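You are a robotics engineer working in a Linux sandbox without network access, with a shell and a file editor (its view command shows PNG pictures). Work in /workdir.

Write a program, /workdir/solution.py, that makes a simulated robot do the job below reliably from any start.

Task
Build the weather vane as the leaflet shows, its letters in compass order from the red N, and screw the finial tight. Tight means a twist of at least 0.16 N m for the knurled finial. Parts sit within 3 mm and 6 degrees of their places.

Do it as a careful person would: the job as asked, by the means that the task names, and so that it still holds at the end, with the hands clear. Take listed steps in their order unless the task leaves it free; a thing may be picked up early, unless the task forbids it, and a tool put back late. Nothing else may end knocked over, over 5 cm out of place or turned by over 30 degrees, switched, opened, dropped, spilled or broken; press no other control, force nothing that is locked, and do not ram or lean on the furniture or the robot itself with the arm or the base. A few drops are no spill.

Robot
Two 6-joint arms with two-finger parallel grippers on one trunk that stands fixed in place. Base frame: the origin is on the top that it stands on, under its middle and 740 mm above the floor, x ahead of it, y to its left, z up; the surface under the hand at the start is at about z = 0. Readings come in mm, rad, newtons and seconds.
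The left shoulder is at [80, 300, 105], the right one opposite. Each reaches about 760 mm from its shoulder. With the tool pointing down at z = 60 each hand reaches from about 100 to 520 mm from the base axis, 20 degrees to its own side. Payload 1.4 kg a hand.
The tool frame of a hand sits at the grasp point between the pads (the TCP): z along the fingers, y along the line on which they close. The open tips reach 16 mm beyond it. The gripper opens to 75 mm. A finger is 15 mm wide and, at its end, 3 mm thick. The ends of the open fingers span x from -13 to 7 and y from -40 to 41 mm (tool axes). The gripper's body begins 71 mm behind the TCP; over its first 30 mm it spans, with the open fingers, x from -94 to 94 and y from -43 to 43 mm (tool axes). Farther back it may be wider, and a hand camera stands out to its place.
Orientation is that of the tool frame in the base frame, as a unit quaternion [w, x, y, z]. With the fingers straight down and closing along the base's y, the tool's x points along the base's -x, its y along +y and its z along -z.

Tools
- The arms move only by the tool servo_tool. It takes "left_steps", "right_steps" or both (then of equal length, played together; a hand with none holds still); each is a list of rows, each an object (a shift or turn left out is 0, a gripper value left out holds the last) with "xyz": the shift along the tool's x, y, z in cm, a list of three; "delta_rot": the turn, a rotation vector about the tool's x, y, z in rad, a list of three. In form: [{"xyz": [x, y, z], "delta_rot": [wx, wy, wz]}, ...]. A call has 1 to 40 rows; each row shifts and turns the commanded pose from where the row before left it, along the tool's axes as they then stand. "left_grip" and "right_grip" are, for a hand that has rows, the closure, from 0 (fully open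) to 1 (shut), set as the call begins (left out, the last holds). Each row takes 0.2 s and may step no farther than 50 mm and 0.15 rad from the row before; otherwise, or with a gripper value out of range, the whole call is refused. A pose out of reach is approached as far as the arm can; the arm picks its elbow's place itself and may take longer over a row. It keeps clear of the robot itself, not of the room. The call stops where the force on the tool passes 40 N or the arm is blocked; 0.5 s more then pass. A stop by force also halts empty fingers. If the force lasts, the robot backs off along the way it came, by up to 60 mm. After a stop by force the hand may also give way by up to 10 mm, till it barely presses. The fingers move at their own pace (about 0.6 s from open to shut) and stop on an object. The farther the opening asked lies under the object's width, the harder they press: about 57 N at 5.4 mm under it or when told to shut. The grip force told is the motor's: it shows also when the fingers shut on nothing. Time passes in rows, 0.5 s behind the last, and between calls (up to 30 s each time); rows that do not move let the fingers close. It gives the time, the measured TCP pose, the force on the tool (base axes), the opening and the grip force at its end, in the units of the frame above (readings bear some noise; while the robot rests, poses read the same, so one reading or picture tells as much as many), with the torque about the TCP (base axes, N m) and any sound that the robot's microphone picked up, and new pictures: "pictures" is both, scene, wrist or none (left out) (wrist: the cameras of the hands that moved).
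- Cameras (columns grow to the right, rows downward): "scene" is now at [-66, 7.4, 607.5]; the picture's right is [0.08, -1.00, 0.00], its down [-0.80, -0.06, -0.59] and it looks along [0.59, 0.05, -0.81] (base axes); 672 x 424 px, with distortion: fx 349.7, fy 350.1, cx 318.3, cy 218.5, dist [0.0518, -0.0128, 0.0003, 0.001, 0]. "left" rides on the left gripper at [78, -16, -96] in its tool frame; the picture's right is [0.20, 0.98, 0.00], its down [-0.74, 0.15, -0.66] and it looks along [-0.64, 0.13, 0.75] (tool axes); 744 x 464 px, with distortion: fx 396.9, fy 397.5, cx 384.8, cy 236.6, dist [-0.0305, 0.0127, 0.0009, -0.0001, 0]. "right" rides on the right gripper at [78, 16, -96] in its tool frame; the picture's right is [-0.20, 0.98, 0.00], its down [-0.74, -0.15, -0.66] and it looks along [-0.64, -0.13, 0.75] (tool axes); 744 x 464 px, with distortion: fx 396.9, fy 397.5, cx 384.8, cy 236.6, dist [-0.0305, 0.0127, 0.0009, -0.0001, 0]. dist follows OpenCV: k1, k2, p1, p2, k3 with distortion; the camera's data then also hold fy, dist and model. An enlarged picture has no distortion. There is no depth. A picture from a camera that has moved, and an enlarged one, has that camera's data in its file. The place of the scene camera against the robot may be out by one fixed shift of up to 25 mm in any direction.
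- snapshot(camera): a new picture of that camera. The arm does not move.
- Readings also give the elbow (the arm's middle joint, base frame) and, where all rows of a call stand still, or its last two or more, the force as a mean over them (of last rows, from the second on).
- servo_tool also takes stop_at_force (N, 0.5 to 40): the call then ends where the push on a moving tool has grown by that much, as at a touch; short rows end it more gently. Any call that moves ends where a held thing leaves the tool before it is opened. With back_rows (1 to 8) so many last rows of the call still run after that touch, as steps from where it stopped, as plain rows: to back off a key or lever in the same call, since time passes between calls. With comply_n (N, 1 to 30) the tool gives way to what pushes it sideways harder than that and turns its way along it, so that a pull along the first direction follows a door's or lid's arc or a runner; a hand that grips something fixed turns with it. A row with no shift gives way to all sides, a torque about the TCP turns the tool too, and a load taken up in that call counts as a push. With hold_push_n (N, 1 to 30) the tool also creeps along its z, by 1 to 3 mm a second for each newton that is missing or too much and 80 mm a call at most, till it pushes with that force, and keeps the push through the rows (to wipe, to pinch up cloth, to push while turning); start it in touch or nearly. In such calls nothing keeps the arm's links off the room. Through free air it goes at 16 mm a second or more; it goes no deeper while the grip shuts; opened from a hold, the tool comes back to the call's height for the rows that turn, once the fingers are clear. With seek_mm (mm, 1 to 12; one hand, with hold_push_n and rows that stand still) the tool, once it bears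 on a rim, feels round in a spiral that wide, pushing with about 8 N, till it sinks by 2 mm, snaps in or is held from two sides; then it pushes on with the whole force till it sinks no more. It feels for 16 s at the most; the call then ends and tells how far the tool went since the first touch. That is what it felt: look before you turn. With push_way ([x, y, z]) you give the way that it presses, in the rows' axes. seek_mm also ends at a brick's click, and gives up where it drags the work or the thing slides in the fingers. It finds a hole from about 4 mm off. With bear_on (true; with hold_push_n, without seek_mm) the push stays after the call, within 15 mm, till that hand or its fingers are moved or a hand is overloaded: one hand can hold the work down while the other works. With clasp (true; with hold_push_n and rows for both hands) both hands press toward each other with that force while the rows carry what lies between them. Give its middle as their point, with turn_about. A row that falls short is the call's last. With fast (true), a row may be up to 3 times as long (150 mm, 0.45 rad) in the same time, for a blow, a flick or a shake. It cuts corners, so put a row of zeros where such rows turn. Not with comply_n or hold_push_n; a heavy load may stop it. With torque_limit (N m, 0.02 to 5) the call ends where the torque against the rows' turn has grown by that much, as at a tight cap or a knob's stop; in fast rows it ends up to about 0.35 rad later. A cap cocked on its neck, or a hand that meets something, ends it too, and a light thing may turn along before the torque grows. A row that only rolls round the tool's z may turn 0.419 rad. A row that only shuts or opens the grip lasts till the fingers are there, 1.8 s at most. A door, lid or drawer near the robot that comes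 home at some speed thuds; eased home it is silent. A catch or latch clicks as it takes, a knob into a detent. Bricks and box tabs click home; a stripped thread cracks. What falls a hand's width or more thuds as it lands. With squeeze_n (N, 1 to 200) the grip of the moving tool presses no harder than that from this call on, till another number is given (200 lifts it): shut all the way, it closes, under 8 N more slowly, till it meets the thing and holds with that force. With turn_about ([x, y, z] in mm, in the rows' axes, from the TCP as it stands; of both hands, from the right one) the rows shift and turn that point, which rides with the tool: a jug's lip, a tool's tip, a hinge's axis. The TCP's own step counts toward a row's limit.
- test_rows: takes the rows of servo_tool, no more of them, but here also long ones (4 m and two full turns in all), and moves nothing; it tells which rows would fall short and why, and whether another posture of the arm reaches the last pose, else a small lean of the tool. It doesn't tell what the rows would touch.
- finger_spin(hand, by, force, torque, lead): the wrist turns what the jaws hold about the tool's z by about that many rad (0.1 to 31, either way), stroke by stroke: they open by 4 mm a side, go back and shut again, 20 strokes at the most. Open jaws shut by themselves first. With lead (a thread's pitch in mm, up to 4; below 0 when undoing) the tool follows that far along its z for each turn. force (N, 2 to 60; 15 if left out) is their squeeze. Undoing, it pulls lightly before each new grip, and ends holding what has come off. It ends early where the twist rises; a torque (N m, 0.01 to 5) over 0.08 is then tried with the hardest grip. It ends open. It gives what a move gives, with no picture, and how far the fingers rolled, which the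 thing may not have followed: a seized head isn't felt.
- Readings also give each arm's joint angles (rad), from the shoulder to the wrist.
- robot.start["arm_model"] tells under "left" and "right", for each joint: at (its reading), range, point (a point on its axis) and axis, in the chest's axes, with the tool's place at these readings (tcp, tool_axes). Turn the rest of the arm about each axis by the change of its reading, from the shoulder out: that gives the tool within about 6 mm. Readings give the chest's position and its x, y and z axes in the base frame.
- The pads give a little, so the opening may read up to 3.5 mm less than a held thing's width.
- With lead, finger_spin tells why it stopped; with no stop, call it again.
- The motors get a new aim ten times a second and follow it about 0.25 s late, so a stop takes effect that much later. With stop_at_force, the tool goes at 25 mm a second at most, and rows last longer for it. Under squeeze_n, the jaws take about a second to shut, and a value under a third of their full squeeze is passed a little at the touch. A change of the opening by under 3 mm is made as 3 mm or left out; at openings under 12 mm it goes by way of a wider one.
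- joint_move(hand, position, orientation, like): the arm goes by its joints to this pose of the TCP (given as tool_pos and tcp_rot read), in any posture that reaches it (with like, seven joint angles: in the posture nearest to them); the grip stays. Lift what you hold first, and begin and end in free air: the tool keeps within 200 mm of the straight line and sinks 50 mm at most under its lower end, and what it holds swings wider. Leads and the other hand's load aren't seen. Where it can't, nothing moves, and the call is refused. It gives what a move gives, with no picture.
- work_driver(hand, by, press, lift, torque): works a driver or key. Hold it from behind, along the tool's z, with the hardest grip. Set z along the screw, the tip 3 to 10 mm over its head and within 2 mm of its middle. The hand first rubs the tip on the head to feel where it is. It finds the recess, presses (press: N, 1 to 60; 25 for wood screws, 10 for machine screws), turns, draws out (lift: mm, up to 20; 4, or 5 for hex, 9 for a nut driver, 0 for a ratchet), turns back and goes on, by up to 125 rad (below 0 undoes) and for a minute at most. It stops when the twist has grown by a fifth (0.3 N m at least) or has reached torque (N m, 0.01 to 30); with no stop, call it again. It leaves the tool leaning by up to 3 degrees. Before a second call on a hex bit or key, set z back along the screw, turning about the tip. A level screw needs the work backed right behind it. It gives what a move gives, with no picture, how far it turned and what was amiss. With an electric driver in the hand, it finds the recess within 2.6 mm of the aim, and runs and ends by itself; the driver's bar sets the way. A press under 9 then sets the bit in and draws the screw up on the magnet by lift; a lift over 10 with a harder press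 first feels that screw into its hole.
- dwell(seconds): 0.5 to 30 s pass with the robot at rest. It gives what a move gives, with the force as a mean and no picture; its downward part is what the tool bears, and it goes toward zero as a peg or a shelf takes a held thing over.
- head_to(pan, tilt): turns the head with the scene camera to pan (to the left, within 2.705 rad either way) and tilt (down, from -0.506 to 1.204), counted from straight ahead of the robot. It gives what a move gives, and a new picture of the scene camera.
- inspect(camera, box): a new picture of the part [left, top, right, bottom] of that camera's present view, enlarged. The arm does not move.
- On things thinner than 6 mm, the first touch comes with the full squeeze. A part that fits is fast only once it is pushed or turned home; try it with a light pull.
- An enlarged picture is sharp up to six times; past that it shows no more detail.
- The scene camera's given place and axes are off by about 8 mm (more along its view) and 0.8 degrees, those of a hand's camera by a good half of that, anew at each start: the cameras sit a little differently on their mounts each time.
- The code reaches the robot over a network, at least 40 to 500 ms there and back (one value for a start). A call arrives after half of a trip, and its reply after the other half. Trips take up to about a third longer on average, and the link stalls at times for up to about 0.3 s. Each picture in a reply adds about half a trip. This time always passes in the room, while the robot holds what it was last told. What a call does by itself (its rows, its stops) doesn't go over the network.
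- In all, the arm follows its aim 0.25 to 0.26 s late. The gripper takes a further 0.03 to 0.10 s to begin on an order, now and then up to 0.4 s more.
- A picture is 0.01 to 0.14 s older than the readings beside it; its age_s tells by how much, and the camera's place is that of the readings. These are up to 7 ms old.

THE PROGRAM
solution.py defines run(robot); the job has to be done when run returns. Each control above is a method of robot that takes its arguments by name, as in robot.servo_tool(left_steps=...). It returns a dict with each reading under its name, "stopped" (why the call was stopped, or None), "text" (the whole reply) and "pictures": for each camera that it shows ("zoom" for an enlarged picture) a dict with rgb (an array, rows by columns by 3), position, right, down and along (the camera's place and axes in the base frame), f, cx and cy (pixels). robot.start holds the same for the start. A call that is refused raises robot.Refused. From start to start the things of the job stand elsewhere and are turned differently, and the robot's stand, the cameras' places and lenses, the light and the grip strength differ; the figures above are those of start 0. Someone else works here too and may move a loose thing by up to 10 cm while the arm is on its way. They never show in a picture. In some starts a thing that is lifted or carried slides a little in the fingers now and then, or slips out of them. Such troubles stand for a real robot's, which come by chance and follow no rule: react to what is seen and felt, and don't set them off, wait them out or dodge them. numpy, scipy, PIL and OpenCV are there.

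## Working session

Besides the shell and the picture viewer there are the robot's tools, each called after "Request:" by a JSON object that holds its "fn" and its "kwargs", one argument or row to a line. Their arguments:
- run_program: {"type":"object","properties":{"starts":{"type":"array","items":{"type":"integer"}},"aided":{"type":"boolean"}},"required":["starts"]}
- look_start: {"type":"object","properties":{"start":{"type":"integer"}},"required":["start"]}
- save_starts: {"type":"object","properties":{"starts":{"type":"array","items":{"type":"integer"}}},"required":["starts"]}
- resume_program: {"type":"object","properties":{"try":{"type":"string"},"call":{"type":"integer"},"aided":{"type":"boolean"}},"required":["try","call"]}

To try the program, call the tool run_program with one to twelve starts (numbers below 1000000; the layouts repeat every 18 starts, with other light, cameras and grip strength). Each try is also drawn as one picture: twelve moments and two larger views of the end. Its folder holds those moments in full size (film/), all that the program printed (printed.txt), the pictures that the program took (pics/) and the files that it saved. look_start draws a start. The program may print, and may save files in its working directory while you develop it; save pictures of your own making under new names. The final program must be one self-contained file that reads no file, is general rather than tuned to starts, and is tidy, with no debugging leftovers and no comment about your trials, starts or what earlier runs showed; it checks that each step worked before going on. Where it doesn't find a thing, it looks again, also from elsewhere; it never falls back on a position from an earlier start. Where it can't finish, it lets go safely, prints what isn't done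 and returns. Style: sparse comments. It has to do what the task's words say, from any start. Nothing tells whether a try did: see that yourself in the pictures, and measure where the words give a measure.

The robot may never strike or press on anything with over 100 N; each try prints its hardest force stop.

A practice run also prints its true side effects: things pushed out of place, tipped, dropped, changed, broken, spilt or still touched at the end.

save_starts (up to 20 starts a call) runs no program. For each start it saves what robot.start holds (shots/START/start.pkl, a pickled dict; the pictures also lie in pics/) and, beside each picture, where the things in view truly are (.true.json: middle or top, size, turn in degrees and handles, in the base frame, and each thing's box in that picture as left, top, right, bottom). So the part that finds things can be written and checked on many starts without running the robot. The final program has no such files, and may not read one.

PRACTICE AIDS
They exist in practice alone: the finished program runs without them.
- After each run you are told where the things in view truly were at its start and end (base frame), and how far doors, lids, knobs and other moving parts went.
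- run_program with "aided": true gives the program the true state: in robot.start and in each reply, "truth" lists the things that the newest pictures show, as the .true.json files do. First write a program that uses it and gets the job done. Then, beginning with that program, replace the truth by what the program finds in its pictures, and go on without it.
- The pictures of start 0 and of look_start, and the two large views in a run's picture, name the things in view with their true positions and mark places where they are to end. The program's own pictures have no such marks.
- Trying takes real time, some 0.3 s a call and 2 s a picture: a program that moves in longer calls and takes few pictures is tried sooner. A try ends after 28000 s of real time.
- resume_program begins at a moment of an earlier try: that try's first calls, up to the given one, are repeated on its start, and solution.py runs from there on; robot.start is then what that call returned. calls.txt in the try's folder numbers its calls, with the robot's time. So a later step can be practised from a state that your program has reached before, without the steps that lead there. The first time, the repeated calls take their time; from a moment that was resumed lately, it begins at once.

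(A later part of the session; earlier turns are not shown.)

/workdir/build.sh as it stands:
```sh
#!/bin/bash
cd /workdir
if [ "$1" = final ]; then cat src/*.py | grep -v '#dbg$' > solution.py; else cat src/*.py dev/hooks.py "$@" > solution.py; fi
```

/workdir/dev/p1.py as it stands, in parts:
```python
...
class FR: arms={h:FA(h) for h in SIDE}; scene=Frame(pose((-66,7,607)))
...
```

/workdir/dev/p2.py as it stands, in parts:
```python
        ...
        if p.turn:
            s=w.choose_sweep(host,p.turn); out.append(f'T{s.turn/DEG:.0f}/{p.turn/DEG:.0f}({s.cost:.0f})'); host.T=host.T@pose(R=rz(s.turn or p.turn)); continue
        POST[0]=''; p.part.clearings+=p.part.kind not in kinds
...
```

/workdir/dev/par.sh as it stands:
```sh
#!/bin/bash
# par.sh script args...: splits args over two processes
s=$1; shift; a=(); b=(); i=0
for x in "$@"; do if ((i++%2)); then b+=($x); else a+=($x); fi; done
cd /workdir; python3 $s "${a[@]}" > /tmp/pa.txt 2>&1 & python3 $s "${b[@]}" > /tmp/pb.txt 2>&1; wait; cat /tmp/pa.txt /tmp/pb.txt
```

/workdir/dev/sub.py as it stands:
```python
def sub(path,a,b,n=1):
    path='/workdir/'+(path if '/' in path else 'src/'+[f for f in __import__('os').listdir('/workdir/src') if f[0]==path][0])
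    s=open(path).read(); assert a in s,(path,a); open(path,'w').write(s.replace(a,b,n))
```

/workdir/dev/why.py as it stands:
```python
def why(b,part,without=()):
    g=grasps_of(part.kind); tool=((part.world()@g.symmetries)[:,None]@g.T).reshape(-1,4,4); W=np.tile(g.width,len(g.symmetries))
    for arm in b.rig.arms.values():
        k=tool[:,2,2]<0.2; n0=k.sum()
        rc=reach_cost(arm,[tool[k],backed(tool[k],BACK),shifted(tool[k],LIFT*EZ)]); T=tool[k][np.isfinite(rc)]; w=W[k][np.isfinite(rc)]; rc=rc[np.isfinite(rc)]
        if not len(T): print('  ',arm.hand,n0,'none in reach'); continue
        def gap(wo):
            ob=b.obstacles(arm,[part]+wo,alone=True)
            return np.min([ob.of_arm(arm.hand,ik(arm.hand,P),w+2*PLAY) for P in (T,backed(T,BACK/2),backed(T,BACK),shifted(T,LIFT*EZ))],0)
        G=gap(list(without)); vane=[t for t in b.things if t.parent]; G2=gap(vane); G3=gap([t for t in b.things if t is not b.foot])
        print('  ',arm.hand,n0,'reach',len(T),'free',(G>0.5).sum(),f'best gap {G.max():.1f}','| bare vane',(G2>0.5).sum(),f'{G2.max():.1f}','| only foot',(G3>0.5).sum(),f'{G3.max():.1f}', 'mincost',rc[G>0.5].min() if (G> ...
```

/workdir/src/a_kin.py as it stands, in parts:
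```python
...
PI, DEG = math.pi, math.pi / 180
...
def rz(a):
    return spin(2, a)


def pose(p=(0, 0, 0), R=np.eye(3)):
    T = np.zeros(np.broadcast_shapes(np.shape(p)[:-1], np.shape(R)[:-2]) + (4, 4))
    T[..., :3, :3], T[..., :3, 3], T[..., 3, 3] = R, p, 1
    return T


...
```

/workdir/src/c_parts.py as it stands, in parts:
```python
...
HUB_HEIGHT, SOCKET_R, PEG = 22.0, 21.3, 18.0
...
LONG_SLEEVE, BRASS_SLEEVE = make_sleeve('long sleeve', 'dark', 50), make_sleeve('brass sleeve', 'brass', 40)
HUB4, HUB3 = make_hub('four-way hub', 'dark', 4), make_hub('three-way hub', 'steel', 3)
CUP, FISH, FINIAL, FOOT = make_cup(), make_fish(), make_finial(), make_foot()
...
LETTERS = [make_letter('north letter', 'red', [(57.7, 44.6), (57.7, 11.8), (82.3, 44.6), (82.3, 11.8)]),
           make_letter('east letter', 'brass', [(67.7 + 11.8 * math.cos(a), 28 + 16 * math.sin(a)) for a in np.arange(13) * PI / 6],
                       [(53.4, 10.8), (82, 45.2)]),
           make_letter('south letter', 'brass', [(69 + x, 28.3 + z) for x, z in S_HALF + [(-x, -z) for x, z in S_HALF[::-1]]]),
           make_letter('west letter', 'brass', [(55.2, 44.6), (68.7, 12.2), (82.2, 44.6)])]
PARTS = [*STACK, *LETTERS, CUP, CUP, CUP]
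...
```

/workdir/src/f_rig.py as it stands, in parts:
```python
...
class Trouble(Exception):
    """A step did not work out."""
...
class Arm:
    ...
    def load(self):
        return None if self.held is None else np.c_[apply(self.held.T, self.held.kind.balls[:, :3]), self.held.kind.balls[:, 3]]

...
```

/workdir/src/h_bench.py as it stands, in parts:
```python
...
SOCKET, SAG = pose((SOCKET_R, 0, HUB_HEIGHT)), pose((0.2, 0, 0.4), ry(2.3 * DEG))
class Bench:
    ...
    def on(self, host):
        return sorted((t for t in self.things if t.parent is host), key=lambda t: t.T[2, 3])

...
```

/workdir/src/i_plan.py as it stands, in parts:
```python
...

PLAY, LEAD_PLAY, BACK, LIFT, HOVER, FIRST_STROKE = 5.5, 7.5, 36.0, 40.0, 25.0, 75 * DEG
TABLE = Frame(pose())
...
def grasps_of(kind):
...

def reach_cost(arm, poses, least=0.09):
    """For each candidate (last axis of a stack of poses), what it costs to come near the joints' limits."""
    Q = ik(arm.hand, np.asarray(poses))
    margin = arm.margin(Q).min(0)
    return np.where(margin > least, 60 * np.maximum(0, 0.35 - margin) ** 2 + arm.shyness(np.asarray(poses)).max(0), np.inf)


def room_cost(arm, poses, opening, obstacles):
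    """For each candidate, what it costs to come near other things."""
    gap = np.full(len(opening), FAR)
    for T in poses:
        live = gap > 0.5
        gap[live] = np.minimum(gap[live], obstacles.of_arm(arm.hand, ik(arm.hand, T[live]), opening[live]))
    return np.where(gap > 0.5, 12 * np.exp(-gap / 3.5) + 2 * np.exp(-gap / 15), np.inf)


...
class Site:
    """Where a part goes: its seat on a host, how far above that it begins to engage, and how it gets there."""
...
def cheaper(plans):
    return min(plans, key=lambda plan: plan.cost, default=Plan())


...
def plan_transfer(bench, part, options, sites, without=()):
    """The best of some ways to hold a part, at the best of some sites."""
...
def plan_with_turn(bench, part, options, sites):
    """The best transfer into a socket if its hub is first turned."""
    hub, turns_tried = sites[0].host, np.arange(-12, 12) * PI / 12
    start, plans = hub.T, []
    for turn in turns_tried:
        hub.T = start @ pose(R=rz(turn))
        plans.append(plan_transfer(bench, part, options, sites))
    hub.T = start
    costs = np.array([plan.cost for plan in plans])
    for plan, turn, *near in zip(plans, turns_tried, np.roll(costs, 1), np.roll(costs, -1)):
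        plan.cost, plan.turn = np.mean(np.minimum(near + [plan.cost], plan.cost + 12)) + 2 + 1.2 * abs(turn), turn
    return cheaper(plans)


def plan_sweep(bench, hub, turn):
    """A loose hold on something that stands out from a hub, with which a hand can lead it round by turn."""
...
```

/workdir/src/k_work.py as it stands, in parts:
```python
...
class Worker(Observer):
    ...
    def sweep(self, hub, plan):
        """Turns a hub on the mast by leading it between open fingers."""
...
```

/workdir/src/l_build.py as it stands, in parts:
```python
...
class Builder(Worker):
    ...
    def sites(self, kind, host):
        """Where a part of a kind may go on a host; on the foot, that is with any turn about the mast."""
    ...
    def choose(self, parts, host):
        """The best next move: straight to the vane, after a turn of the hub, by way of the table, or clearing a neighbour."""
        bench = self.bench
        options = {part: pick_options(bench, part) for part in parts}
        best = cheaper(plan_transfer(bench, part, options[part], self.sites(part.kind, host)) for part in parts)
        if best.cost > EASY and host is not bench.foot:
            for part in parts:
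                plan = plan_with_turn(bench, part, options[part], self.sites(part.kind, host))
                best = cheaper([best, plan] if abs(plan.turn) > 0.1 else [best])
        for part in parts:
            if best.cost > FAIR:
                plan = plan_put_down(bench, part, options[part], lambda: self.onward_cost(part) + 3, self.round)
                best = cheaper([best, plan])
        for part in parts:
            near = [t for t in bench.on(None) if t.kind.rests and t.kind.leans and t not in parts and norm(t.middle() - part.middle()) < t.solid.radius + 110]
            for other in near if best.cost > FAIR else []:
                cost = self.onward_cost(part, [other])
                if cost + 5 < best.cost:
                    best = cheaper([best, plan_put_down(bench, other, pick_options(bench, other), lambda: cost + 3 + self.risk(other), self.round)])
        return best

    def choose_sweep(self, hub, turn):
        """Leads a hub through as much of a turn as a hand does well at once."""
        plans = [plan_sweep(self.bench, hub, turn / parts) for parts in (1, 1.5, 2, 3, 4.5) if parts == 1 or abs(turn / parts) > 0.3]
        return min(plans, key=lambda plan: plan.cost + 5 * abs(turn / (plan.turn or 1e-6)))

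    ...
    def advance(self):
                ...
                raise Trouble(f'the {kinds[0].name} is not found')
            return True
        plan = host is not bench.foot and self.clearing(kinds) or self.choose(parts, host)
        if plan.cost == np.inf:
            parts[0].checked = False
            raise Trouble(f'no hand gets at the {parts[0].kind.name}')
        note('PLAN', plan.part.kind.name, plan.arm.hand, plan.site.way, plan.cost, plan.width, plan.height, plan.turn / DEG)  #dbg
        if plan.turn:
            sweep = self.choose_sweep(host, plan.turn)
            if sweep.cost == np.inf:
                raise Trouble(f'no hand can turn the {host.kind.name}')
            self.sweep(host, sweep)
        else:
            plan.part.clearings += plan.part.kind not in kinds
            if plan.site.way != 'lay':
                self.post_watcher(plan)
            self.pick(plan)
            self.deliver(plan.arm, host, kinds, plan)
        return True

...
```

```bash
cd /workdir && cat /tmp/a.txt | tail -1 | cut -c1-400; pgrep -fa p2.py; sed -n 1,193p src/d_hand.py | grep -n -E "^(def|class|[A-Z_, ]+ =)|    def " ; sed -n '/^class Obstacles/,/^def find_path/p' src/d_hand.py
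```

```text
16 [139. 137.] 104s lonR7! >fouL18 fouR9! >fisL8 easL5 T45/135(6) T0/90(inf) wesL4 T60/90(10) norL5 T-80/-120(10) T-45/-45(3) souL4 lonR3!h14 >thrL13 thrR5! T40/60(7) >fisR14 >fisR14 >fisR14 >fisR14 >fisR14 >fisR14 >fisR14 >fisR14 >fisR14 >fisR14 >fisR14 >fisR14 >fisR14 >fisR14 T0/15(inf) winR11! >winR19 T0/-105(inf) winR9! NONE:wind  braR4! fisR4! NONE:finia | r 12.8 60deg lean50
9651 timeout 500 python dev/p2.py 16 0
5:def make_finger(side):
7:    def slab(*sections):
17:def make_body(side):
25:class Field:
28:    def __init__(self, solid, cell, pad):
38:    def at(self, x, y, z):
43:FINGERS = {s: make_finger(s) for s in (1, -1)}
44:BODIES = {hand: make_body(s) for hand, s in SIDE.items()}
45:FINGER_FIELD, BODY_FIELD = Field(FINGERS[1], 1.0, 45), Field(BODIES['left'], 2.0, 50)
46:POLE = beads((0, 0, 0), (-50, 0, 620), 50)
47:FAR = 35.0
48:COLUMNS = np.vstack([beads(base + 20 * EZ, base + 110 * EZ, 52) for base in BASE.values()])
51:def hand_gaps(P, opening, side=1.0):
57:def arm_balls(hand, Q):
67:class Obstacles:
70:    def __init__(self, small, big, wall):
74:    def nearest(self, P):
78:    def of_load(self, balls, poses):
82:    def of_arm(self, hand, Q, opening, load=None):
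103:            P = apply(T, load[:, :3])
109:def ball_gaps(centres, radii, balls):
113:def from_line(P, a, b):
118:def body_gaps(hand, Q, opening):
127:        P = [apply(T[near], finger * (1, s, 1)) + s * (opening[near] / 2 * T[near, :3, 1])[:, None] for s in (1, -1)]
128:        P = np.concatenate(P + [apply(T[near], np.vstack([body, lens]))], 1)
137:JOINT_LEVER = vec(500, 500, 400, 260, 220, 130)
140:def joint_line(a, b, step=14.0):
144:def find_path(hand, start, goal, obstacles, opening, load=None):
146:    def gaps(Q):
149:    def way_out(q):
152:            Q = joint_line(q, ik(hand, shifted(backed(T, back), up * EZ)))
162:def find_way(hand, start, goal, gaps):
167:    def free(a, b, margin):
168:        Q = joint_line(a, b)
class Obstacles:
    """Small balls on the table, big balls for the rest of the robot, and the wall."""

    def __init__(self, small, big, wall):
        self.small, self.big, self.wall = small, big, wall
        self.tree = cKDTree(small[:, :3])

    def nearest(self, P):
        d, i = self.tree.query(P, 3, distance_upper_bound=100)
        return (d - np.append(self.small[:, 3], 0)[i]).min(-1)

    def of_load(self, balls, poses):
        """Gap between a part at each pose and the other things."""
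        return np.minimum(FAR, (self.nearest(apply(poses, balls[:, :3])) - balls[:, 3]).min(1))

    def of_arm(self, hand, Q, opening, load=None):
        """Gap around the arm at each posture; load holds the balls of a carried part, in tool axes."""
        if len(Q) > 150:
            openings = np.broadcast_to(opening, len(Q))
            return np.concatenate([self.of_arm(hand, Q[k:k + 150], openings[k:k + 150], load) for k in range(0, len(Q), 150)])
        if not len(Q):
            return np.zeros(0)
        T, opening = fk(hand, Q), np.broadcast_to(opening, len(Q))[:, None]
        centres, radii = arm_balls(hand, Q)
        links = centres[:, :11]
        gaps = [self.nearest(links) - radii[:11] - 5, links[..., 2] - radii[:11], self.wall - centres[..., 0] - radii,
                ball_gaps(centres, radii, self.big), body_gaps(hand, Q, opening),
                apply(T, BODIES[hand].points)[..., 2] - 3]
        for s, finger in FINGERS.items():
            gaps.append(apply(T, finger.points)[..., 2] + s * opening / 2 * T[:, 2, 1:2] + 1 + np.minimum(finger.points[:, 2], 0) / 25)
        middle = apply(T, [(0, 0, -75)])[:, 0]
        near = self.small[((self.small[:, :3] > middle.min(0) - 160) & (self.small[:, :3] < middle.max(0) + 160)).all(1)]
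        if len(near):
            fingers, body = hand_gaps(apply(inv(T), near[:, :3]), opening, SIDE[hand])
            gaps.append(np.minimum(fingers, body - 2.5) - near[:, 3])
        if load is not None:
            P = apply(T, load[:, :3])
            gaps += [self.nearest(P) - load[:, 3], P[..., 2] - load[:, 3], self.wall - P[..., 0],
                     ball_gaps(P, load[:, 3], np.vstack([self.big, COLUMNS]))]
        return np.minimum(FAR, np.min([g.min(1) for g in gaps], 0))


def ball_gaps(centres, radii, balls):
    return (np.linalg.norm(centres[:, :, None] - balls[:, :3], axis=3) - balls[:, 3]).min(2) - radii


def from_line(P, a, b):
    P, d = P - a[..., None, :], (b - a)[..., None, :]
    return np.linalg.norm(P - d * np.clip((P * d).sum(-1) / (d * d).sum(-1), 0, 1)[..., None], axis=-1)


def body_gaps(hand, Q, opening):
    """How much nearer the robot would let a hand come to its own upper arm and to the bases."""
    shoulder, elbow, _, _, T = arm_points(hand, Q)
    gaps = np.full((len(Q), 1), FAR)
    near = np.min([np.linalg.norm(T[:, :2, 3] - base[:2], axis=1) for base in BASE.values()], 0) < 300
    if near.any():
        lens = BODIES[hand].pieces[3].points
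        finger = vec((7, 3, 16), (-5, 3, 16), (7, 7, -10), (-27, 7, -10), (7, 18, -37), (-51, 18, -37), (-93, 27, -51))
        body = np.stack(grid((-98, -46, 6), (-50, 0, 50), (-62, -89)), 1)
        P = [apply(T[near], finger * (1, s, 1)) + s * (opening[near] / 2 * T[near, :3, 1])[:, None] for s in (1, -1)]
        P = np.concatenate(P + [apply(T[near], np.vstack([body, lens]))], 1)
        limit = np.r_[np.full(P.shape[1] - len(lens), 52), np.full(len(lens), 44)]
        lines = [from_line(P, shoulder[near], elbow[near]) - limit]
        for base in BASE.values():
            lines += [from_line(P, base, base + 100 * EZ) - limit - 16, from_line(P, base - 85 * EY, base + 85 * EY) - 52]
        gaps[near, 0] = np.min(lines, (0, 2))
    return gaps


JOINT_LEVER = vec(500, 500, 400, 260, 220, 130)


def joint_line(a, b, step=14.0):
    return np.linspace(a, b, int(norm((b - a) * JOINT_LEVER) / step) + 2)


def find_path(hand, start, goal, obstacles, opening, load=None):
```

```bash
cd /workdir && sleep 60; cat /tmp/a.txt | tail -1 | cut -c1-600; pgrep -fa p2.py; cat > /tmp/t16.py <<'EOT'
exec(open('/workdir/dev/p2.py').read().split("\nif __name__")[0]); exec(open('/workdir/dev/why.py').read())
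b=load(16); w=Builder(FR,b)
def fit(kind,host,k=0):
    t=[t for t in b.on(None) if t.kind is kind][0]; t.T=w.sites(kind,host)[k].seat; t.parent=host; return t
fit(LONG_SLEEVE,b.foot); h4=fit(HUB4,b.foot)
for L in LETTERS: fit(L,h4)
fit(LONG_SLEEVE,b.foot); h3=fit(HUB3,b.foot)
cup=[t for t in b.on(None) if t.kind is CUP][0]
g=grasps_of(CUP); allopt=[(a,g.T,g.width,g.cost,np.tile(np.eye(4),(len(g.T),1,1))) for a in FR.arms.values()]
for a4 in (0,45):
  h4.T=pose(h4.T[:3,3],rz(a4*DEG))
  for o in allopt:
    print(a4,o[0].hand,[ (a,round(plan_transfer(b,cup,[o],[Site(h3,pose(R=rz(a*DEG))@SOCKET,PEG,'peg')]).cost)) if np.isfinite(plan_transfer(b,cup,[o],[Site(h3,pose(R=rz(a*DEG))@SOCKET,PEG,'peg')]).cost) else (a,'-') for a in range(-180,180,30)])
for c in [t for t in b.on(None) if t.kind is CUP]:
    print(c.T[:3,3].round()); why(b,c)
print('sweeps bare'); 
for a in range(0,120,30):
    h3.T=pose(h3.T[:3,3],rz(a*DEG)); print(a,[ '%.0f'%plan_sweep(b,h3,t*DEG).cost for t in (-90,-45,-20,20,45,90)])
cup.T,cup.parent=SOCKET,h3
print('sweeps one cup')
for a in range(-180,180,30):
    h3.T=pose(h3.T[:3,3],rz(a*DEG)); print(a,[ '%.0f'%plan_sweep(b,h3,t*DEG).cost for t in (-90,-45,-20,20,45,90)])
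EOT
timeout 400 python /tmp/t16.py
```

```text
0 [395.  93.] 44s lonR7! >fouR24 fouL9 >braL3 easL5 T68/135(5) T75/75(2) wesL4 T90/90(2) norL4 T-90/-135(2) T-45/-45(2) souL4 lonR4!h14 thrL6 winR8 winL11! T-45/-45(5) winR10 braL2 fisR10 finR14 | l 9.0 90deg lean50
0 left [(-180, '-'), (-150, 6), (-120, 7), (-90, 10), (-60, 12), (-30, 2), (0, 2), (30, 4), (60, '-'), (90, '-'), (120, 8), (150, '-')]
0 right [(-180, 9), (-150, 6), (-120, 3), (-90, 1), (-60, 3), (-30, 1), (0, 2), (30, 1), (60, 1), (90, 3), (120, 5), (150, 10)]
45 left [(-180, '-'), (-150, 6), (-120, 7), (-90, 10), (-60, 12), (-30, 2), (0, 2), (30, 4), (60, '-'), (90, '-'), (120, 8), (150, '-')]
45 right [(-180, 9), (-150, 6), (-120, 3), (-90, 1), (-60, 3), (-30, 1), (0, 2), (30, 1), (60, 1), (90, 3), (120, 5), (150, 10)]
[397.  89.   7.]
   left 662 reach 164 free 79 best gap 12.0 | bare vane 98 15.3 | only foot 98 15.3 mincost 0.0
   right 662 reach 111 free 41 best gap 12.7 | bare vane 46 14.9 | only foot 47 14.9 mincost 0.0
[ 283. -216.    7.]
   left 651 reach 91 free 0 best gap -11.7 | bare vane 3 1.7 | only foot 3 1.7 mincost 
   right 651 reach 163 free 134 best gap 16.1 | bare vane 135 16.1 | only foot 135 16.1 mincost 0.0
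[ 629. -105.   10.]
   left 637 reach 95 free 0 best gap -20.0 | bare vane 0 -18.0 | only foot 0 -4.8 mincost 
   right 637 reach 105 free 0 best gap -0.7 | bare vane 0 -0.7 | only foot 1 3.8 mincost 
sweeps bare
0 ['inf', 'inf', '11', '11', 'inf', 'inf']
30 ['inf', 'inf', '16', '5', '5', 'inf']
60 ['inf', '5', '5', '5', 'inf', 'inf']
90 ['inf', 'inf', 'inf', 'inf', 'inf', 'inf']
sweeps one cup
-180 ['inf', '5', '5', '5', 'inf', 'inf']
-150 ['inf', 'inf', 'inf', '10', '22', 'inf']
-120 ['inf', 'inf', '11', '11', 'inf', 'inf']
-90 ['inf', '13', '6', '4', '6', 'inf']
-60 ['inf', '6', '5', '5', '10', 'inf']
-30 ['inf', '5', '5', '8', '8', 'inf']
0 ['inf', '19', '7', '7', '7', 'inf']
30 ['inf', '7', '7', '5', '5', 'inf']
60 ['inf', '5', '5', '5', 'inf', 'inf']
90 ['inf', 'inf', '15', '15', '15', 'inf']
120 ['inf', '15', '12', '12', 'inf', 'inf']
150 ['inf', 'inf', '16', '5', '5', 'inf']
```

```bash
cd /workdir && cat > /tmp/e4.py <<'EOT'
exec(open('/workdir/dev/sub.py').read())
sub('i','def reach_cost(arm, poses, least=0.09):','def reach_cost(arm, poses, least=0.05):')
sub('i',"60 * np.maximum(0, 0.35 - margin) ** 2 + arm.shyness","60 * np.maximum(0, 0.35 - margin) ** 2 + 10 * (margin < 0.09) + arm.shyness")
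sub('i','''        live = gap > 0.5
''','''        live = gap > BRUSH
''')
sub('i',"return np.where(gap > 0.5, 12 * np.exp(-gap / 3.5) + 2 * np.exp(-gap / 15), np.inf)","return np.where(gap > BRUSH, 12 * np.exp(-gap / 3.5) + 2 * np.exp(-gap / 15) + 10 * (gap < 0.5), np.inf)")
sub('i',"PLAY, LEAD_PLAY, BACK, LIFT, HOVER, FIRST_STROKE = 5.5, 7.5, 36.0, 40.0, 25.0, 75 * DEG","PLAY, LEAD_PLAY, BRUSH, BACK, LIFT, HOVER, FIRST_STROKE = 5.5, 7.5, -1.2, 36.0, 40.0, 25.0, 75 * DEG")
sub('i','''    """The best transfer into a socket if its hub is first turned."""''','''    """Transfers into a socket for which its hub has first to be turned."""''')
sub('i','''        plan.cost, plan.turn = np.mean(np.minimum(near + [plan.cost], plan.cost + 12)) + 2 + 1.2 * abs(turn), turn
    return cheaper(plans)''','''        plan.cost, plan.turn = np.mean(np.minimum(near + [plan.cost], plan.cost + 12)) + 2 + 1.2 * abs(turn), turn
    return plans''')
sub('l','''            for part in parts:
                plan = plan_with_turn(bench, part, options[part], self.sites(part.kind, host))
                best = cheaper([best, plan] if abs(plan.turn) > 0.1 else [best])
''','''            plans = [plan for part in parts for plan in plan_with_turn(bench, part, options[part], self.sites(part.kind, host))]
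            for plan in sorted(plans, key=lambda plan: plan.cost)[:8]:
                if plan.cost >= best.cost or not plan.turn:
                    break
                plan.sweep = self.choose_sweep(host, plan.turn)
                plan.cost += max(0.0, plan.sweep.cost - 8) / 2
                best = cheaper([best, plan])
''')
sub('l',"if t.kind.rests and t.kind.leans and t not in parts and norm","if t.kind in PARTS and t.clearings < 3 and t not in parts and norm")
sub('l','''            sweep = self.choose_sweep(host, plan.turn)
            if sweep.cost == np.inf:
                raise Trouble(f'no hand can turn the {host.kind.name}')
            self.sweep(host, sweep)
''','''            self.sweep(host, plan.sweep)
''')
sub('dev/p2.py',"s=w.choose_sweep(host,p.turn);","s=p.sweep;")
EOT
python /tmp/e4.py; ./build.sh; timeout 570 dev/par.sh dev/p2.py 16 17 0 7 12 15 9 4
```

```text
16 [139. 137.] 54s lonR7! >fouL18 fouR9! >fisL8 easL5 T45/135(6) souL11 T70/105(10) wesL5 T60/90(8) T45/45(6) norL4 lonR3!h14 >thrL13 thrR5! T40/60(7) winR12! >winR19 T-50/-75(7) T-20/-30(5) winR10! >winR68 winR21! braR4! fisR4! >finR42 finR29! | r 12.8 60deg lean50
0 [395.  93.] 49s lonR7! >fouR24 fouL9 >braL3[9s] easL5 T68/135(5) T75/75(2) wesL4 T90/90(2) norL4 T-90/-135(2) T-45/-45(2) souL4 lonR4!h14 thrL6 winR8 winL11! T-45/-45(5) winR10 braL2 fisR10 finR14 | l 9.0 90deg lean50
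12 [184. 118.] 44s lonR7! >fouL16 fouR9! easL5 norL6 T45/45(6) souL5 T70/105(8) wesL6 lonR3!h14 thrR5! >braR14[10s] T30/45(5) winR13! >fisR16 T-52/-105(5) T-30/-45(9) T-15/-15(8) winR11! >winR22 T45/45(8) winL13 braR3! fisR4! finR6! | r 9.5 84deg lean50
9 [154.  72.] 34s lonR7! fouR9! >winR12 easL4 T68/135(8) T60/60(5) wesL4 T70/105(8) norL5 T-90/-90(8) souL4 lonR6!h14 thrR6! winL13 T30/45(5) winR11! >winR19 T-60/-60(5) winR11! braR4! fisR21!h26 >finL25 finL9 | l 11.5 78deg lean50
17 [243.  -8.] 34s lonR7 fouL9 >finR11 wesL5 norL5 T30/30(2) easL5 T90/90(8) souL4 lonR3!h14 thrR5 winR11 T-60/-60(6) winR10 >winR19 T60/60(6) winL8 braR3 fisR30!h26 finR5 | l 9.0 90deg lean50
7 [ 376. -103.] 32s lonR7 fouR9! >winR13 souL5 T30/30(2) wesL4 norL7 T-90/-90(2) easL7 lonL4h14 thrL6! winR3 winL9 T60/120(7) T60/60(6) winR10 braR2 fisR6 >finL14 finL6 | r 9.0 96deg lean50
15 [550. -86.] 47s lonR8 >fisR19 fouR14 easL1 T70/105(2) T30/30(2) souL2 T60/90(2) T30/30(2) wesL2 T30/30(2) norL5 >lonL9 lonR6 >thrR22 thrR12 winR9 >winR16 winR11 T45/135(6) T60/90(6) T30/30(7) winR17 braR8 fisR6 finL10 | r 13.4 78deg lean60
4 [ 519. -133.] 31s lonR7 fouR9 >winR15 easL2 T-90/-90(7) norL2 T-90/-90(7) wesL2 T-90/-90(7) souL2 lonR3h14 thrR6 winR9 T30/30(5) winL8 T-80/-120(5) winR12 braR3 fisR7 finR17 | r 10.4 78deg lean50
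```

Request:
{"fn": "run_program", "kwargs": {
  "starts": [47,48,49,50,51,52]
}}

```text
start 47: the program ran to its end; ended at 629 s after 382 calls; force stops 0; side effects: none; picture: runs/033_start47/film.png
truly, at the start (base frame, mm): weather vane foot middle [354.0, 37.0, 126.0], turned -95.0 degrees; long sleeve middle [115.0, -74.0, 25.0], turned -60.0 degrees; four-way hub middle [393.0, 170.0, 11.0], turned -56.0 degrees; north letter middle [390.0, 318.0, 44.0], turned 83.0 degrees; east letter middle [263.0, 333.0, 44.0], turned 83.0 degrees; south letter middle [454.0, 310.0, 44.0], turned 83.0 degrees; west letter middle [327.0, 325.0, 44.0], turned 83.0 degrees; long sleeve middle [367.0, 432.0, 25.0], turned -153.0 degrees; three-way hub middle [249.0, 180.0, 11.0], turned 12.0 degrees; wind cup middle [392.0, -327.0, 9.0], turned 158.0 degrees; wind cup middle [468.0, -86.0, 9.0], turned -151.0 degrees; wind cup middle [579.0, -168.0, 9.0], turned 83.0 degrees; brass sleeve middle [460.0, -32.0, 20.0], turned 51.0 degrees; copper fish pointer middle [309.0, -103.0, 16.0], turned -19.0 degrees; knurled finial middle [535.0, -18.0, 14.0], turned -72.0 degrees; letter rack middle [356.0, 302.0, 16.0], turned 83.0 degrees
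truly, at the end (base frame, mm): weather vane foot middle [354.0, 37.0, 126.0], turned -95.0 degrees; long sleeve middle [115.0, -74.0, 25.0], turned -60.0 degrees; four-way hub middle [354.0, 37.0, 91.0], turned -89.0 degrees; north letter middle [372.0, 395.0, 44.0], turned 72.0 degrees; east letter middle [355.0, -24.0, 112.0], turned -89.0 degrees; south letter middle [433.0, 375.0, 44.0], turned 72.0 degrees; west letter middle [311.0, 415.0, 44.0], turned 72.0 degrees; long sleeve middle [354.0, 37.0, 55.0], turned 147.0 degrees; three-way hub middle [172.0, 193.0, 11.0], turned -78.0 degrees; wind cup middle [392.0, -327.0, 9.0], turned 158.0 degrees; wind cup middle [261.0, 165.0, 9.0], turned -129.0 degrees; wind cup middle [579.0, -168.0, 9.0], turned 83.0 degrees; brass sleeve middle [460.0, -32.0, 20.0], turned 51.0 degrees; copper fish pointer middle [325.0, -151.0, 16.0], turned 3.0 degrees; knurled finial middle [257.0, -346.0, 14.0], turned 65.0 degrees
The left hand is not clear: the left arm did not get where it was sent: it was held back
Stopped: the left arm did not get where it was sent: it was held back.
Not fitted: long sleeve, three-way hub, brass sleeve, fish pointer, finial, north letter, south letter, west letter, wind cup, wind cup, wind cup - the finial is not tight.

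start 48: the program ran to its end; ended at 2978 s after 1863 calls; force stops 0; side effects: none; picture: runs/033_start48/film.png
truly, at the start (base frame, mm): weather vane foot middle [184.0, 117.0, 126.0], turned 6.0 degrees; long sleeve middle [337.0, 116.0, 25.0], turned 99.0 degrees; four-way hub middle [170.0, 352.0, 11.0], turned 165.0 degrees; north letter middle [419.0, 403.0, 44.0], turned 108.0 degrees; east letter middle [298.0, 362.0, 44.0], turned 108.0 degrees; south letter middle [480.0, 423.0, 44.0], turned 108.0 degrees; west letter middle [359.0, 382.0, 44.0], turned 108.0 degrees; long sleeve middle [588.0, 77.0, 25.0], turned 47.0 degrees; three-way hub middle [608.0, -61.0, 11.0], turned -81.0 degrees; wind cup middle [492.0, -191.0, 23.0], turned 70.0 degrees; wind cup middle [537.0, 41.0, 9.0], turned 149.0 degrees; wind cup middle [312.0, -35.0, 9.0], turned 133.0 degrees; brass sleeve middle [378.0, 65.0, 20.0], turned 180.0 degrees; copper fish pointer middle [330.0, -111.0, 16.0], turned -179.0 degrees; knurled finial middle [138.0, -114.0, 14.0], turned 3.0 degrees; letter rack middle [395.0, 374.0, 16.0], turned 108.0 degrees
truly, at the end (base frame, mm): weather vane foot middle [185.0, 116.0, 126.0], turned 3.0 degrees; long sleeve middle [185.0, 116.0, 127.0], turned 99.0 degrees; four-way hub middle [185.0, 116.0, 91.0], turned 118.0 degrees; north letter middle [132.0, 88.0, 114.0], turned -152.0 degrees; east letter middle [157.0, 170.0, 114.0], turned 118.0 degrees; south letter middle [239.0, 145.0, 114.0], turned 28.0 degrees; west letter middle [214.0, 63.0, 114.0], turned -62.0 degrees; long sleeve middle [185.0, 116.0, 55.0], turned 158.0 degrees; three-way hub middle [183.0, 120.0, 163.0], turned 115.0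 degrees; wind cup middle [166.0, 170.0, 178.0], turned 115.0 degrees; wind cup middle [241.0, 106.0, 178.0], turned -5.0 degrees; wind cup middle [148.0, 73.0, 178.0], turned -125.0 degrees; brass sleeve middle [185.0, 116.0, 194.0], turned -33.0 degrees; copper fish pointer middle [179.0, 120.0, 227.0], turned -37.0 degrees; knurled finial middle [185.0, 116.0, 263.0], turned -72.0 degrees; amber gift box middle [180.0, -950.0, 11.0], turned -10.0 degrees
The weather vane is built and its finial is tight.

start 49: the program ran to its end; ended at 2451 s after 1504 calls; force stops 0; side effects: none; picture: runs/033_start49/film.png
truly, at the start (base frame, mm): weather vane foot middle [305.0, 104.0, 126.0], turned 108.0 degrees; long sleeve middle [421.0, 115.0, 25.0], turned -39.0 degrees; four-way hub middle [147.0, 38.0, 11.0], turned 10.0 degrees; north letter middle [341.0, 309.0, 44.0], turned 77.0 degrees; east letter middle [216.0, 337.0, 44.0], turned 77.0 degrees; south letter middle [403.0, 294.0, 44.0], turned 77.0 degrees; west letter middle [279.0, 323.0, 44.0], turned 77.0 degrees; three-way hub middle [228.0, -394.0, 11.0], turned 180.0 degrees; wind cup middle [205.0, -152.0, 9.0], turned 26.0 degrees; wind cup middle [200.0, -275.0, 11.0], turned -33.0 degrees; wind cup middle [339.0, -349.0, 9.0], turned -13.0 degrees; brass sleeve middle [512.0, -89.0, 20.0], turned 6.0 degrees; copper fish pointer middle [401.0, -219.0, 26.0], turned 90.0 degrees; knurled finial middle [529.0, 62.0, 14.0], turned -40.0 degrees; letter rack middle [305.0, 297.0, 16.0], turned 77.0 degrees; wind cup rack middle [331.0, -220.0, 22.0], turned -89.0 degrees
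truly, at the end (base frame, mm): weather vane foot middle [305.0, 104.0, 126.0], turned 108.0 degrees; long sleeve middle [305.0, 104.0, 55.0], turned -54.0 degrees; four-way hub middle [305.0, 104.0, 91.0], turned -104.0 degrees; north letter middle [246.0, 118.0, 114.0], turned 166.0 degrees; east letter middle [319.0, 163.0, 114.0], turned 76.0 degrees; south letter middle [364.0, 90.0, 114.0], turned -14.0 degrees; west letter middle [291.0, 45.0, 114.0], turned -104.0 degrees; long sleeve middle [305.0, 104.0, 127.0], turned -81.0 degrees; three-way hub middle [308.0, 101.0, 163.0], turned -44.0 degrees; wind cup middle [324.0, 158.0, 178.0], turned 76.0 degrees; wind cup middle [249.0, 93.0, 178.0], turned -164.0 degrees; wind cup middle [342.0, 60.0, 178.0], turned -44.0 degrees; brass sleeve middle [305.0, 104.0, 194.0], turned 59.0 degrees; copper fish pointer middle [309.0, 98.0, 227.0], turned 125.0 degrees; knurled finial middle [305.0, 104.0, 263.0], turned -67.0 degrees
The weather vane is built and its finial is tight.

start 50: the program ran to its end; ended at 2469 s after 1270 calls; force stops 0; side effects: none; picture: runs/033_start50/film.png
truly, at the start (base frame, mm): weather vane foot middle [250.0, -113.0, 126.0], turned 75.0 degrees; long sleeve middle [185.0, -229.0, 25.0], turned -18.0 degrees; four-way hub middle [386.0, -111.0, 11.0], turned 17.0 degrees; north letter middle [309.0, 190.0, 44.0], turned 71.0 degrees; east letter middle [188.0, 230.0, 44.0], turned 72.0 degrees; south letter middle [370.0, 169.0, 44.0], turned 72.0 degrees; west letter middle [248.0, 210.0, 44.0], turned 72.0 degrees; long sleeve middle [318.0, 62.0, 25.0], turned -63.0 degrees; three-way hub middle [525.0, -169.0, 11.0], turned 36.0 degrees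; wind cup middle [204.0, -371.0, 9.0], turned 155.0 degrees; wind cup middle [537.0, -502.0, 9.0], turned -34.0 degrees; wind cup middle [610.0, -298.0, 9.0], turned 34.0 degrees; brass sleeve middle [370.0, -185.0, 20.0], turned 174.0 degrees; copper fish pointer middle [326.0, -491.0, 16.0], turned 179.0 degrees; knurled finial middle [395.0, -29.0, 14.0], turned -162.0 degrees; wind cup rack middle [395.0, -390.0, 22.0], turned -90.0 degrees
truly, at the end (base frame, mm): weather vane foot middle [251.0, -112.0, 126.0], turned 74.0 degrees; long sleeve middle [251.0, -112.0, 127.0], turned -130.0 degrees; four-way hub middle [251.0, -111.0, 91.0], turned -120.0 degrees; north letter middle [198.0, -81.0, 114.0], turned 150.0 degrees; east letter middle [281.0, -59.0, 114.0], turned 60.0 degrees; south letter middle [303.0, -141.0, 114.0], turned -30.0 degrees; west letter middle [221.0, -164.0, 114.0], turned -120.0 degrees; long sleeve middle [251.0, -112.0, 55.0], turned -146.0 degrees; three-way hub middle [247.0, -110.0, 163.0], turned 158.0 degrees; wind cup middle [299.0, -80.0, 178.0], turned 38.0 degrees; wind cup middle [254.0, -168.0, 178.0], turned -82.0 degrees; wind cup middle [200.0, -85.0, 178.0], turned 158.0 degrees; brass sleeve middle [251.0, -111.0, 194.0], turned -130.0 degrees; copper fish pointer middle [251.0, -105.0, 227.0], turned -88.0 degrees; knurled finial middle [251.0, -112.0, 263.0], turned 138.0 degrees
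The weather vane is built and its finial is tight.

start 51: the program ran to its end; ended at 1469 s after 935 calls; force stops 0; side effects: none; picture: runs/033_start51/film.png
truly, at the start (base frame, mm): weather vane foot middle [547.0, -86.0, 126.0], turned 84.0 degrees; long sleeve middle [369.0, 394.0, 25.0], turned -108.0 degrees; four-way hub middle [350.0, -142.0, 11.0], turned -143.0 degrees; north letter middle [432.0, 245.0, 44.0], turned 97.0 degrees; east letter middle [305.0, 230.0, 44.0], turned 97.0 degrees; south letter middle [496.0, 252.0, 44.0], turned 97.0 degrees; west letter middle [369.0, 237.0, 44.0], turned 97.0 degrees; long sleeve middle [183.0, -67.0, 25.0], turned -102.0 degrees; three-way hub middle [613.0, -288.0, 11.0], turned -61.0 degrees; wind cup middle [185.0, -322.0, 11.0], turned -135.0 degrees; wind cup middle [498.0, -421.0, 9.0], turned -10.0 degrees; wind cup middle [436.0, -306.0, 21.0], turned 120.0 degrees; brass sleeve middle [286.0, 70.0, 20.0], turned 117.0 degrees; copper fish pointer middle [364.0, -83.0, 23.0], turned -127.0 degrees; knurled finial middle [363.0, 74.0, 14.0], turned 50.0 degrees; wind cup rack middle [348.0, -286.0, 22.0], turned -89.0 degrees
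truly, at the end (base frame, mm): weather vane foot middle [547.0, -86.0, 126.0], turned 84.0 degrees; long sleeve middle [369.0, 394.0, 25.0], turned -108.0 degrees; four-way hub middle [548.0, -86.0, 41.0], turned -150.0 degrees; north letter middle [256.0, -51.0, 5.0], turned -163.0 degrees; east letter middle [241.0, -151.0, 5.0], turned 32.0 degrees; south letter middle [495.0, 253.0, 44.0], turned 97.0 degrees; west letter middle [375.0, -26.0, 5.0], turned -180.0 degrees; long sleeve middle [457.0, -35.0, 8.0], turned 56.0 degrees; three-way hub middle [613.0, -288.0, 11.0], turned -61.0 degrees; wind cup middle [185.0, -322.0, 11.0], turned -135.0 degrees; wind cup middle [498.0, -421.0, 9.0], turned -10.0 degrees; wind cup middle [436.0, -306.0, 21.0], turned 120.0 degrees; brass sleeve middle [286.0, 70.0, 20.0], turned 117.0 degrees; copper fish pointer middle [179.0, 7.0, 16.0], turned -85.0 degrees; knurled finial middle [363.0, 74.0, 14.0], turned 50.0 degrees
Stopped: the west letter is not where it was seen.
Not fitted: long sleeve, three-way hub, brass sleeve, fish pointer, finial, north letter, east letter, south letter, west letter, wind cup, wind cup, wind cup - the finial is not tight.

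start 52: the program ran to its end; ended at 1561 s after 1028 calls; force stops 0; side effects: none; picture: runs/033_start52/film.png
truly, at the start (base frame, mm): weather vane foot middle [139.0, 137.0, 126.0], turned 124.0 degrees; long sleeve middle [327.0, 286.0, 25.0], turned -11.0 degrees; four-way hub middle [209.0, 375.0, 11.0], turned -180.0 degrees; north letter middle [417.0, 479.0, 44.0], turned 98.0 degrees; east letter middle [291.0, 463.0, 44.0], turned 98.0 degrees; south letter middle [481.0, 488.0, 44.0], turned 98.0 degrees; west letter middle [354.0, 471.0, 44.0], turned 98.0 degrees; long sleeve middle [426.0, 225.0, 25.0], turned 53.0 degrees; three-way hub middle [345.0, 161.0, 11.0], turned 107.0 degrees; wind cup middle [289.0, -180.0, 9.0], turned 87.0 degrees; wind cup middle [627.0, -141.0, 11.0], turned -112.0 degrees; wind cup middle [360.0, 99.0, 9.0], turned 172.0 degrees; brass sleeve middle [329.0, 3.0, 20.0], turned 133.0 degrees; copper fish pointer middle [581.0, 170.0, 16.0], turned -42.0 degrees; knurled finial middle [508.0, 42.0, 14.0], turned -123.0 degrees; wind cup rack middle [474.0, -118.0, 22.0], turned -73.0 degrees
truly, at the end (base frame, mm): weather vane foot middle [139.0, 137.0, 126.0], turned 124.0 degrees; long sleeve middle [139.0, 137.0, 127.0], turned -4.0 degrees; four-way hub middle [140.0, 136.0, 91.0], turned 36.0 degrees; north letter middle [175.0, 87.0, 114.0], turned -54.0 degrees; east letter middle [91.0, 101.0, 114.0], turned -144.0 degrees; south letter middle [104.0, 185.0, 114.0], turned 126.0 degrees; west letter middle [189.0, 172.0, 114.0], turned 36.0 degrees; three-way hub middle [139.0, 140.0, 163.0], turned 85.0 degrees; wind cup middle [149.0, 193.0, 177.0], turned 85.0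 degrees; wind cup middle [627.0, -141.0, 11.0], turned -112.0 degrees; wind cup middle [85.0, 118.0, 177.0], turned -155.0 degrees; brass sleeve middle [329.0, 3.0, 20.0], turned 133.0 degrees; copper fish pointer middle [376.0, 309.0, 16.0], turned -25.0 degrees; knurled finial middle [508.0, 42.0, 14.0], turned -123.0 degrees; amber gift box middle [180.0, -850.0, 11.0], turned -10.0 degrees; brown mailer left inner wall middle [105.0, -983.0, 2.0], turned to 0.0 degrees (shut 90.0, open 0.0)
truly, parts that move: brown mailer left inner wall turns from 90 (shut) to 0 (open) degrees: 0 at the start, 0 to 0 on the way, 0 at the end
Stopped: no hand gets at the wind cup.
Not fitted: brass sleeve, fish pointer, finial, wind cup - the finial is not tight.
```

```bash
cd /workdir && for k in 47 51 52; do echo == $k; grep -E " (TROUBLE|STOP|STALL|PLAN|END|DELIVER|seated|drawn) " runs/033_start$k/log.txt | cut -d' ' -f2- | cut -c1-170; done
```

```text
== 47
c55 i17 PLAN long sleeve left slide 7.39 18 0 0
c74 i25 DELIVER slide 5.28 0
c122 i37 seated long sleeve 0.83 [0.05 0.35 -0.37] [0.13 0.07 0.36]
c122 i37 PLAN four-way hub right slide 9.46 14.6 0 0
c138 i42 DELIVER slide 4.21 13.3
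c172 i55 seated four-way hub 0.87 [-0.32 -0.06 -0.16] [-0.01 -0.94 1.07]
c172 i55 PLAN three-way hub left lay 9.5 14.6 0 0
c184 i59 DELIVER lay 2.63 0
c193 i62 PLAN fish pointer right lay 6.1 20 0 0
c211 i68 DELIVER lay 0.78 0
c220 i71 PLAN wind cup right lay 12.6 6 0 0
c238 i77 DELIVER lay 6.78 0
c248 i80 PLAN finial right lay 14.7 28 0 0
c266 i86 DELIVER lay 1.88 0
c275 i89 PLAN east letter left peg 5.84 6 0 0
c295 i97 drawn 3 -1.55 0.91 [1.78 0.83 -1.13]
c298 i98 DELIVER peg 2.52 0
c326 i117 seated east letter 0.69 [0.6 -0.09 -0.21] [0.6 -0.08 -0.33]
c326 i117 PLAN west letter left peg 9.65 6 0 -165
c346 i125 PLAN west letter left peg 6.82 6 0 0
c361 i142 STOP None [0.51 0.73 1.47 1.54 0.46 -0.55] [0.54 0.52 1.6 1.55 0.47 -0.72] (0.08 -0.09 0.05) time_s: 605.2
c362 i142 TROUBLE the left arm did not get where it was sent: it was held back
c363 i142 STOP None [0.59 0.57 1.44 1.73 0.43 -0.66] [0.54 0.52 1.6 1.55 0.47 -0.72] (0.05 -0.11 0.03) time_s: 606.5
c364 i142 TROUBLE the left arm did not get where it was sent: it was held back
c365 i142 STOP None [0.59 0.57 1.43 1.73 0.43 -0.66] [0.54 0.52 1.6 1.56 0.47 -0.72] (0.12 -0.14 0.06) time_s: 607.7
c366 i142 TROUBLE the left arm did not get where it was sent: it was held back
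c367 i142 STOP None [0.59 0.57 1.43 1.73 0.43 -0.66] [0.54 0.52 1.6 1.55 0.47 -0.72] (0.07 -0.09 0.05) time_s: 608.9
c368 i142 TROUBLE the left arm did not get where it was sent: it was held back
c369 i142 STOP None [0.59 0.57 1.44 1.73 0.43 -0.66] [0.54 0.52 1.6 1.55 0.47 -0.72] (0.08 -0.17 0.08) time_s: 610.2
c370 i142 TROUBLE the left arm did not get where it was sent: it was held back
c371 i142 STOP None [0.59 0.57 1.44 1.73 0.43 -0.66] [0.54 0.52 1.6 1.55 0.47 -0.72] (0.16 -0.12 0.01) time_s: 611.4
c372 i142 TROUBLE the left arm did not get where it was sent: it was held back
c373 i142 STOP None [0.59 0.57 1.44 1.73 0.43 -0.66] [0.55 0.52 1.6 1.56 0.47 -0.72] (0.12 -0.15 0.05) time_s: 612.6
c374 i142 TROUBLE the left arm did not get where it was sent: it was held back
c375 i142 STOP None [0.6 0.57 1.44 1.73 0.43 -0.66] [0.55 0.52 1.61 1.55 0.47 -0.72] (0.12 -0.13 0.05) time_s: 613.9
c376 i142 TROUBLE the left arm did not get where it was sent: it was held back
c377 i142 STOP None [0.6 0.57 1.44 1.73 0.43 -0.66] [0.55 0.52 1.61 1.56 0.47 -0.72] (0.2 -0.14 0.04) time_s: 615.2
c378 i142 TROUBLE the left arm did not get where it was sent: it was held back
c380 i142 STOP None [1.75 0.19 1.08 1.4 -0.02 0.03] [1.75 0.04 1.42 1.22 0 0.04] (-0.05 -0.09 0.02) time_s: 621.4
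c382 i142 END the left arm did not get where it was sent: it was held back 628.9
== 51
c54 i17 PLAN long sleeve right slide 7.85 18 0 0
c76 i26 DELIVER slide 3.54 0
c206 i141 STOP None [0.56 0.41 0.62 1.06 0.34 0.29] [0.52 0.58 0.36 1.22 0.28 0.25] (0.01 0 -0.02) time_s: 394.5
c207 i141 TROUBLE the right arm did not get where it was sent: it was held back
c223 i142 DELIVER lay 17.3 0
c232 i145 PLAN long sleeve right slide 8.11 18 0 0
c251 i153 DELIVER slide 5.64 0
c446 i311 seated long sleeve 0.08 [0.22 0.09 -3.07] [-0.19 4.31 0.19]
c446 i311 TROUBLE the long sleeve is not seen on the vane
c461 i312 PLAN fish pointer right lay 24 20 0 0
c479 i326 DELIVER lay 0.91 0
c488 i329 PLAN four-way hub right slide 18.6 14.6 0 0
c510 i338 DELIVER slide 11.1 0
c592 i410 STALL 138.6 134.3
c596 i413 STALL 137.7 132.6
c604 i419 STALL 110.1 105.3
c629 i435 seated four-way hub 0.1 [-0.07 -0.17 1.31] [1.16 -0.18 3.05]
c629 i435 TROUBLE the four-way hub is not seen on the vane
c645 i436 PLAN east letter right peg 6.36 6 0 0
c668 i445 drawn 3 -1.14 0.94 [0.89 0.48 -1.23]
c671 i446 DELIVER peg 2.63 0
c680 i458 TROUBLE the four-way hub is not where it was
c695 i459 DELIVER peg 6.52 0
c710 i487 TROUBLE the east letter is not seen in the fingers
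c726 i488 DELIVER lay 1.89 0
c737 i493 PLAN west letter left peg 6.84 6 0 0
c757 i503 drawn 3 -0.14 0.86 [0.48 0.14 1.03]
c760 i504 DELIVER lay 4.12 0
c771 i523 PLAN north letter left peg 6.56 6 0 0
c786 i529 drawn 3 -0 0.88 [-0.36 0.38 0.2]
c789 i530 DELIVER peg 2.37 0
c800 i542 TROUBLE the four-way hub is not where it was
c816 i543 DELIVER peg 5.89 0
c832 i558 TROUBLE the four-way hub is not where it was
c849 i559 DELIVER lay 3.64 0
c864 i566 TROUBLE the west letter is not where it was seen
c881 i569 TROUBLE the west letter is not where it was seen
c897 i572 TROUBLE the west letter is not where it was seen
c913 i575 PLAN south letter left peg 6.01 6 0 -45
c917 i578 TROUBLE the four-way hub is not where it was
c934 i581 TROUBLE the west letter is not where it was seen
c935 i581 END the west letter is not where it was seen 1468.8
== 52
c51 i16 PLAN long sleeve right slide 7.39 18 0 0
c70 i22 DELIVER slide 6.28 0
c110 i35 seated long sleeve 0.88 [-0.41 -0.43 -0.47] [0.06 -0.01 -0.76]
c110 i35 PLAN four-way hub left lay 16.8 14.6 0 0
c115 i38 TROUBLE the four-way hub is not where it was
c134 i41 PLAN four-way hub left lay 18.3 14.6 0 0
c149 i46 DELIVER lay 2.94 0
c158 i49 PLAN four-way hub right slide 10.4 14.6 0 0
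c173 i54 DELIVER slide 4.68 0
c213 i73 seated four-way hub 0.9 [-0.53 0.12 -0.52] [-0.06 0.02 0.14]
c213 i73 PLAN fish pointer left lay 9.18 20 0 0
c228 i78 DELIVER lay 0.92 0
c240 i84 PLAN wind cup left lay 13.9 6 0 0
c255 i89 DELIVER lay 3.55 0
c265 i92 PLAN east letter left peg 5.11 6 0 0
c287 i101 drawn 3 -2.09 0.84 [0.76 1.64 -1.5]
c290 i102 DELIVER peg 1.31 0
c322 i128 seated east letter 0.74 [0.12 0.04 -0.12] [0.35 0.3 -0.23]
c322 i128 PLAN west letter left peg 8.93 6 0 135
c339 i134 PLAN south letter left peg 11.6 6 0 0
c359 i143 drawn 3 -2.6 0.88 [0.36 2.28 -2.29]
c364 i144 DELIVER peg 5.6 0
c400 i169 seated south letter 0.74 [0.05 0.07 -0.01] [1.36 0.44 0.01]
c400 i169 PLAN west letter left peg 8.06 6 0 90
c415 i176 PLAN west letter left peg 7.01 6 0 45
c433 i186 PLAN west letter left peg 5.16 6 0 0
c456 i196 drawn 3 -3.61 0.75 [-1.76 4.73 -3.1]
c461 i197 DELIVER peg 2.03 0
c489 i218 seated west letter 0.85 [0.04 0.37 0.01] [1.23 -0.19 0.48]
c489 i218 PLAN north letter left peg 8.79 6 0 120
c505 i225 PLAN north letter left peg 7.41 6 0 45
c523 i234 PLAN north letter left peg 5.55 6 0 0
c543 i250 drawn 3 -2.68 0.69 [-2.4 4.05 -3.05]
c548 i251 DELIVER peg 2.33 0
c592 i271 seated north letter 0.72 [-0.55 0.19 0.21] [0.75 -1 -0.09]
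c592 i271 PLAN long sleeve right slide 3.05 18 13.8 0
c611 i277 DELIVER slide 2.47 13.8
c648 i291 seated long sleeve 0.92 [0.08 0.03 -0.35] [0.37 0.23 0.46]
c648 i291 PLAN three-way hub right slide 5.49 14.6 0 0
c666 i297 DELIVER slide 0.79 0
c694 i308 seated three-way hub 0.89 [0.12 0.38 -0.2] [-0.04 -0.4 -0.06]
c694 i308 PLAN wind cup right peg 11.7 6 0 -45
c710 i314 PLAN wind cup right peg 9.05 41.6 0 0
c722 i318 DELIVER peg 0.56 0
c746 i338 seated wind cup 0.91 [-0.03 -0.05 -0.1] [0.71 -0.05 -0.34]
c746 i338 PLAN wind cup right peg 18.4 6 0 90
c762 i345 PLAN wind cup right peg 17.3 41.6 0 30
c777 i352 PLAN wind cup right peg 14.9 41.6 0 0
c791 i356 DELIVER peg 7.1 0
c821 i367 seated wind cup 0.85 [-0.23 -0.42 0.24] [0.02 0.32 0.22]
c821 i367 TROUBLE no hand gets at the wind cup
c838 i370 TROUBLE no hand gets at the wind cup
c854 i373 TROUBLE no hand gets at the wind cup
c870 i376 PLAN wind cup right peg 51.1 6 0 -135
c888 i383 PLAN wind cup right peg 50 6 0 -90
c903 i390 PLAN wind cup right peg 50.3 6 0 -45
c921 i396 PLAN wind cup right peg 52.3 6 0 -15
c938 i402 PLAN wind cup right peg 37.6 6 0 0
c947 i406 TROUBLE the wind cup lies otherwise than was thought
c963 i407 TROUBLE no hand gets at the wind cup
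c978 i410 TROUBLE no hand gets at the wind cup
c994 i413 TROUBLE no hand gets at the wind cup
c1010 i416 TROUBLE no hand gets at the wind cup
c1027 i419 TROUBLE no hand gets at the wind cup
c1028 i419 END no hand gets at the wind cup 1560.7
```

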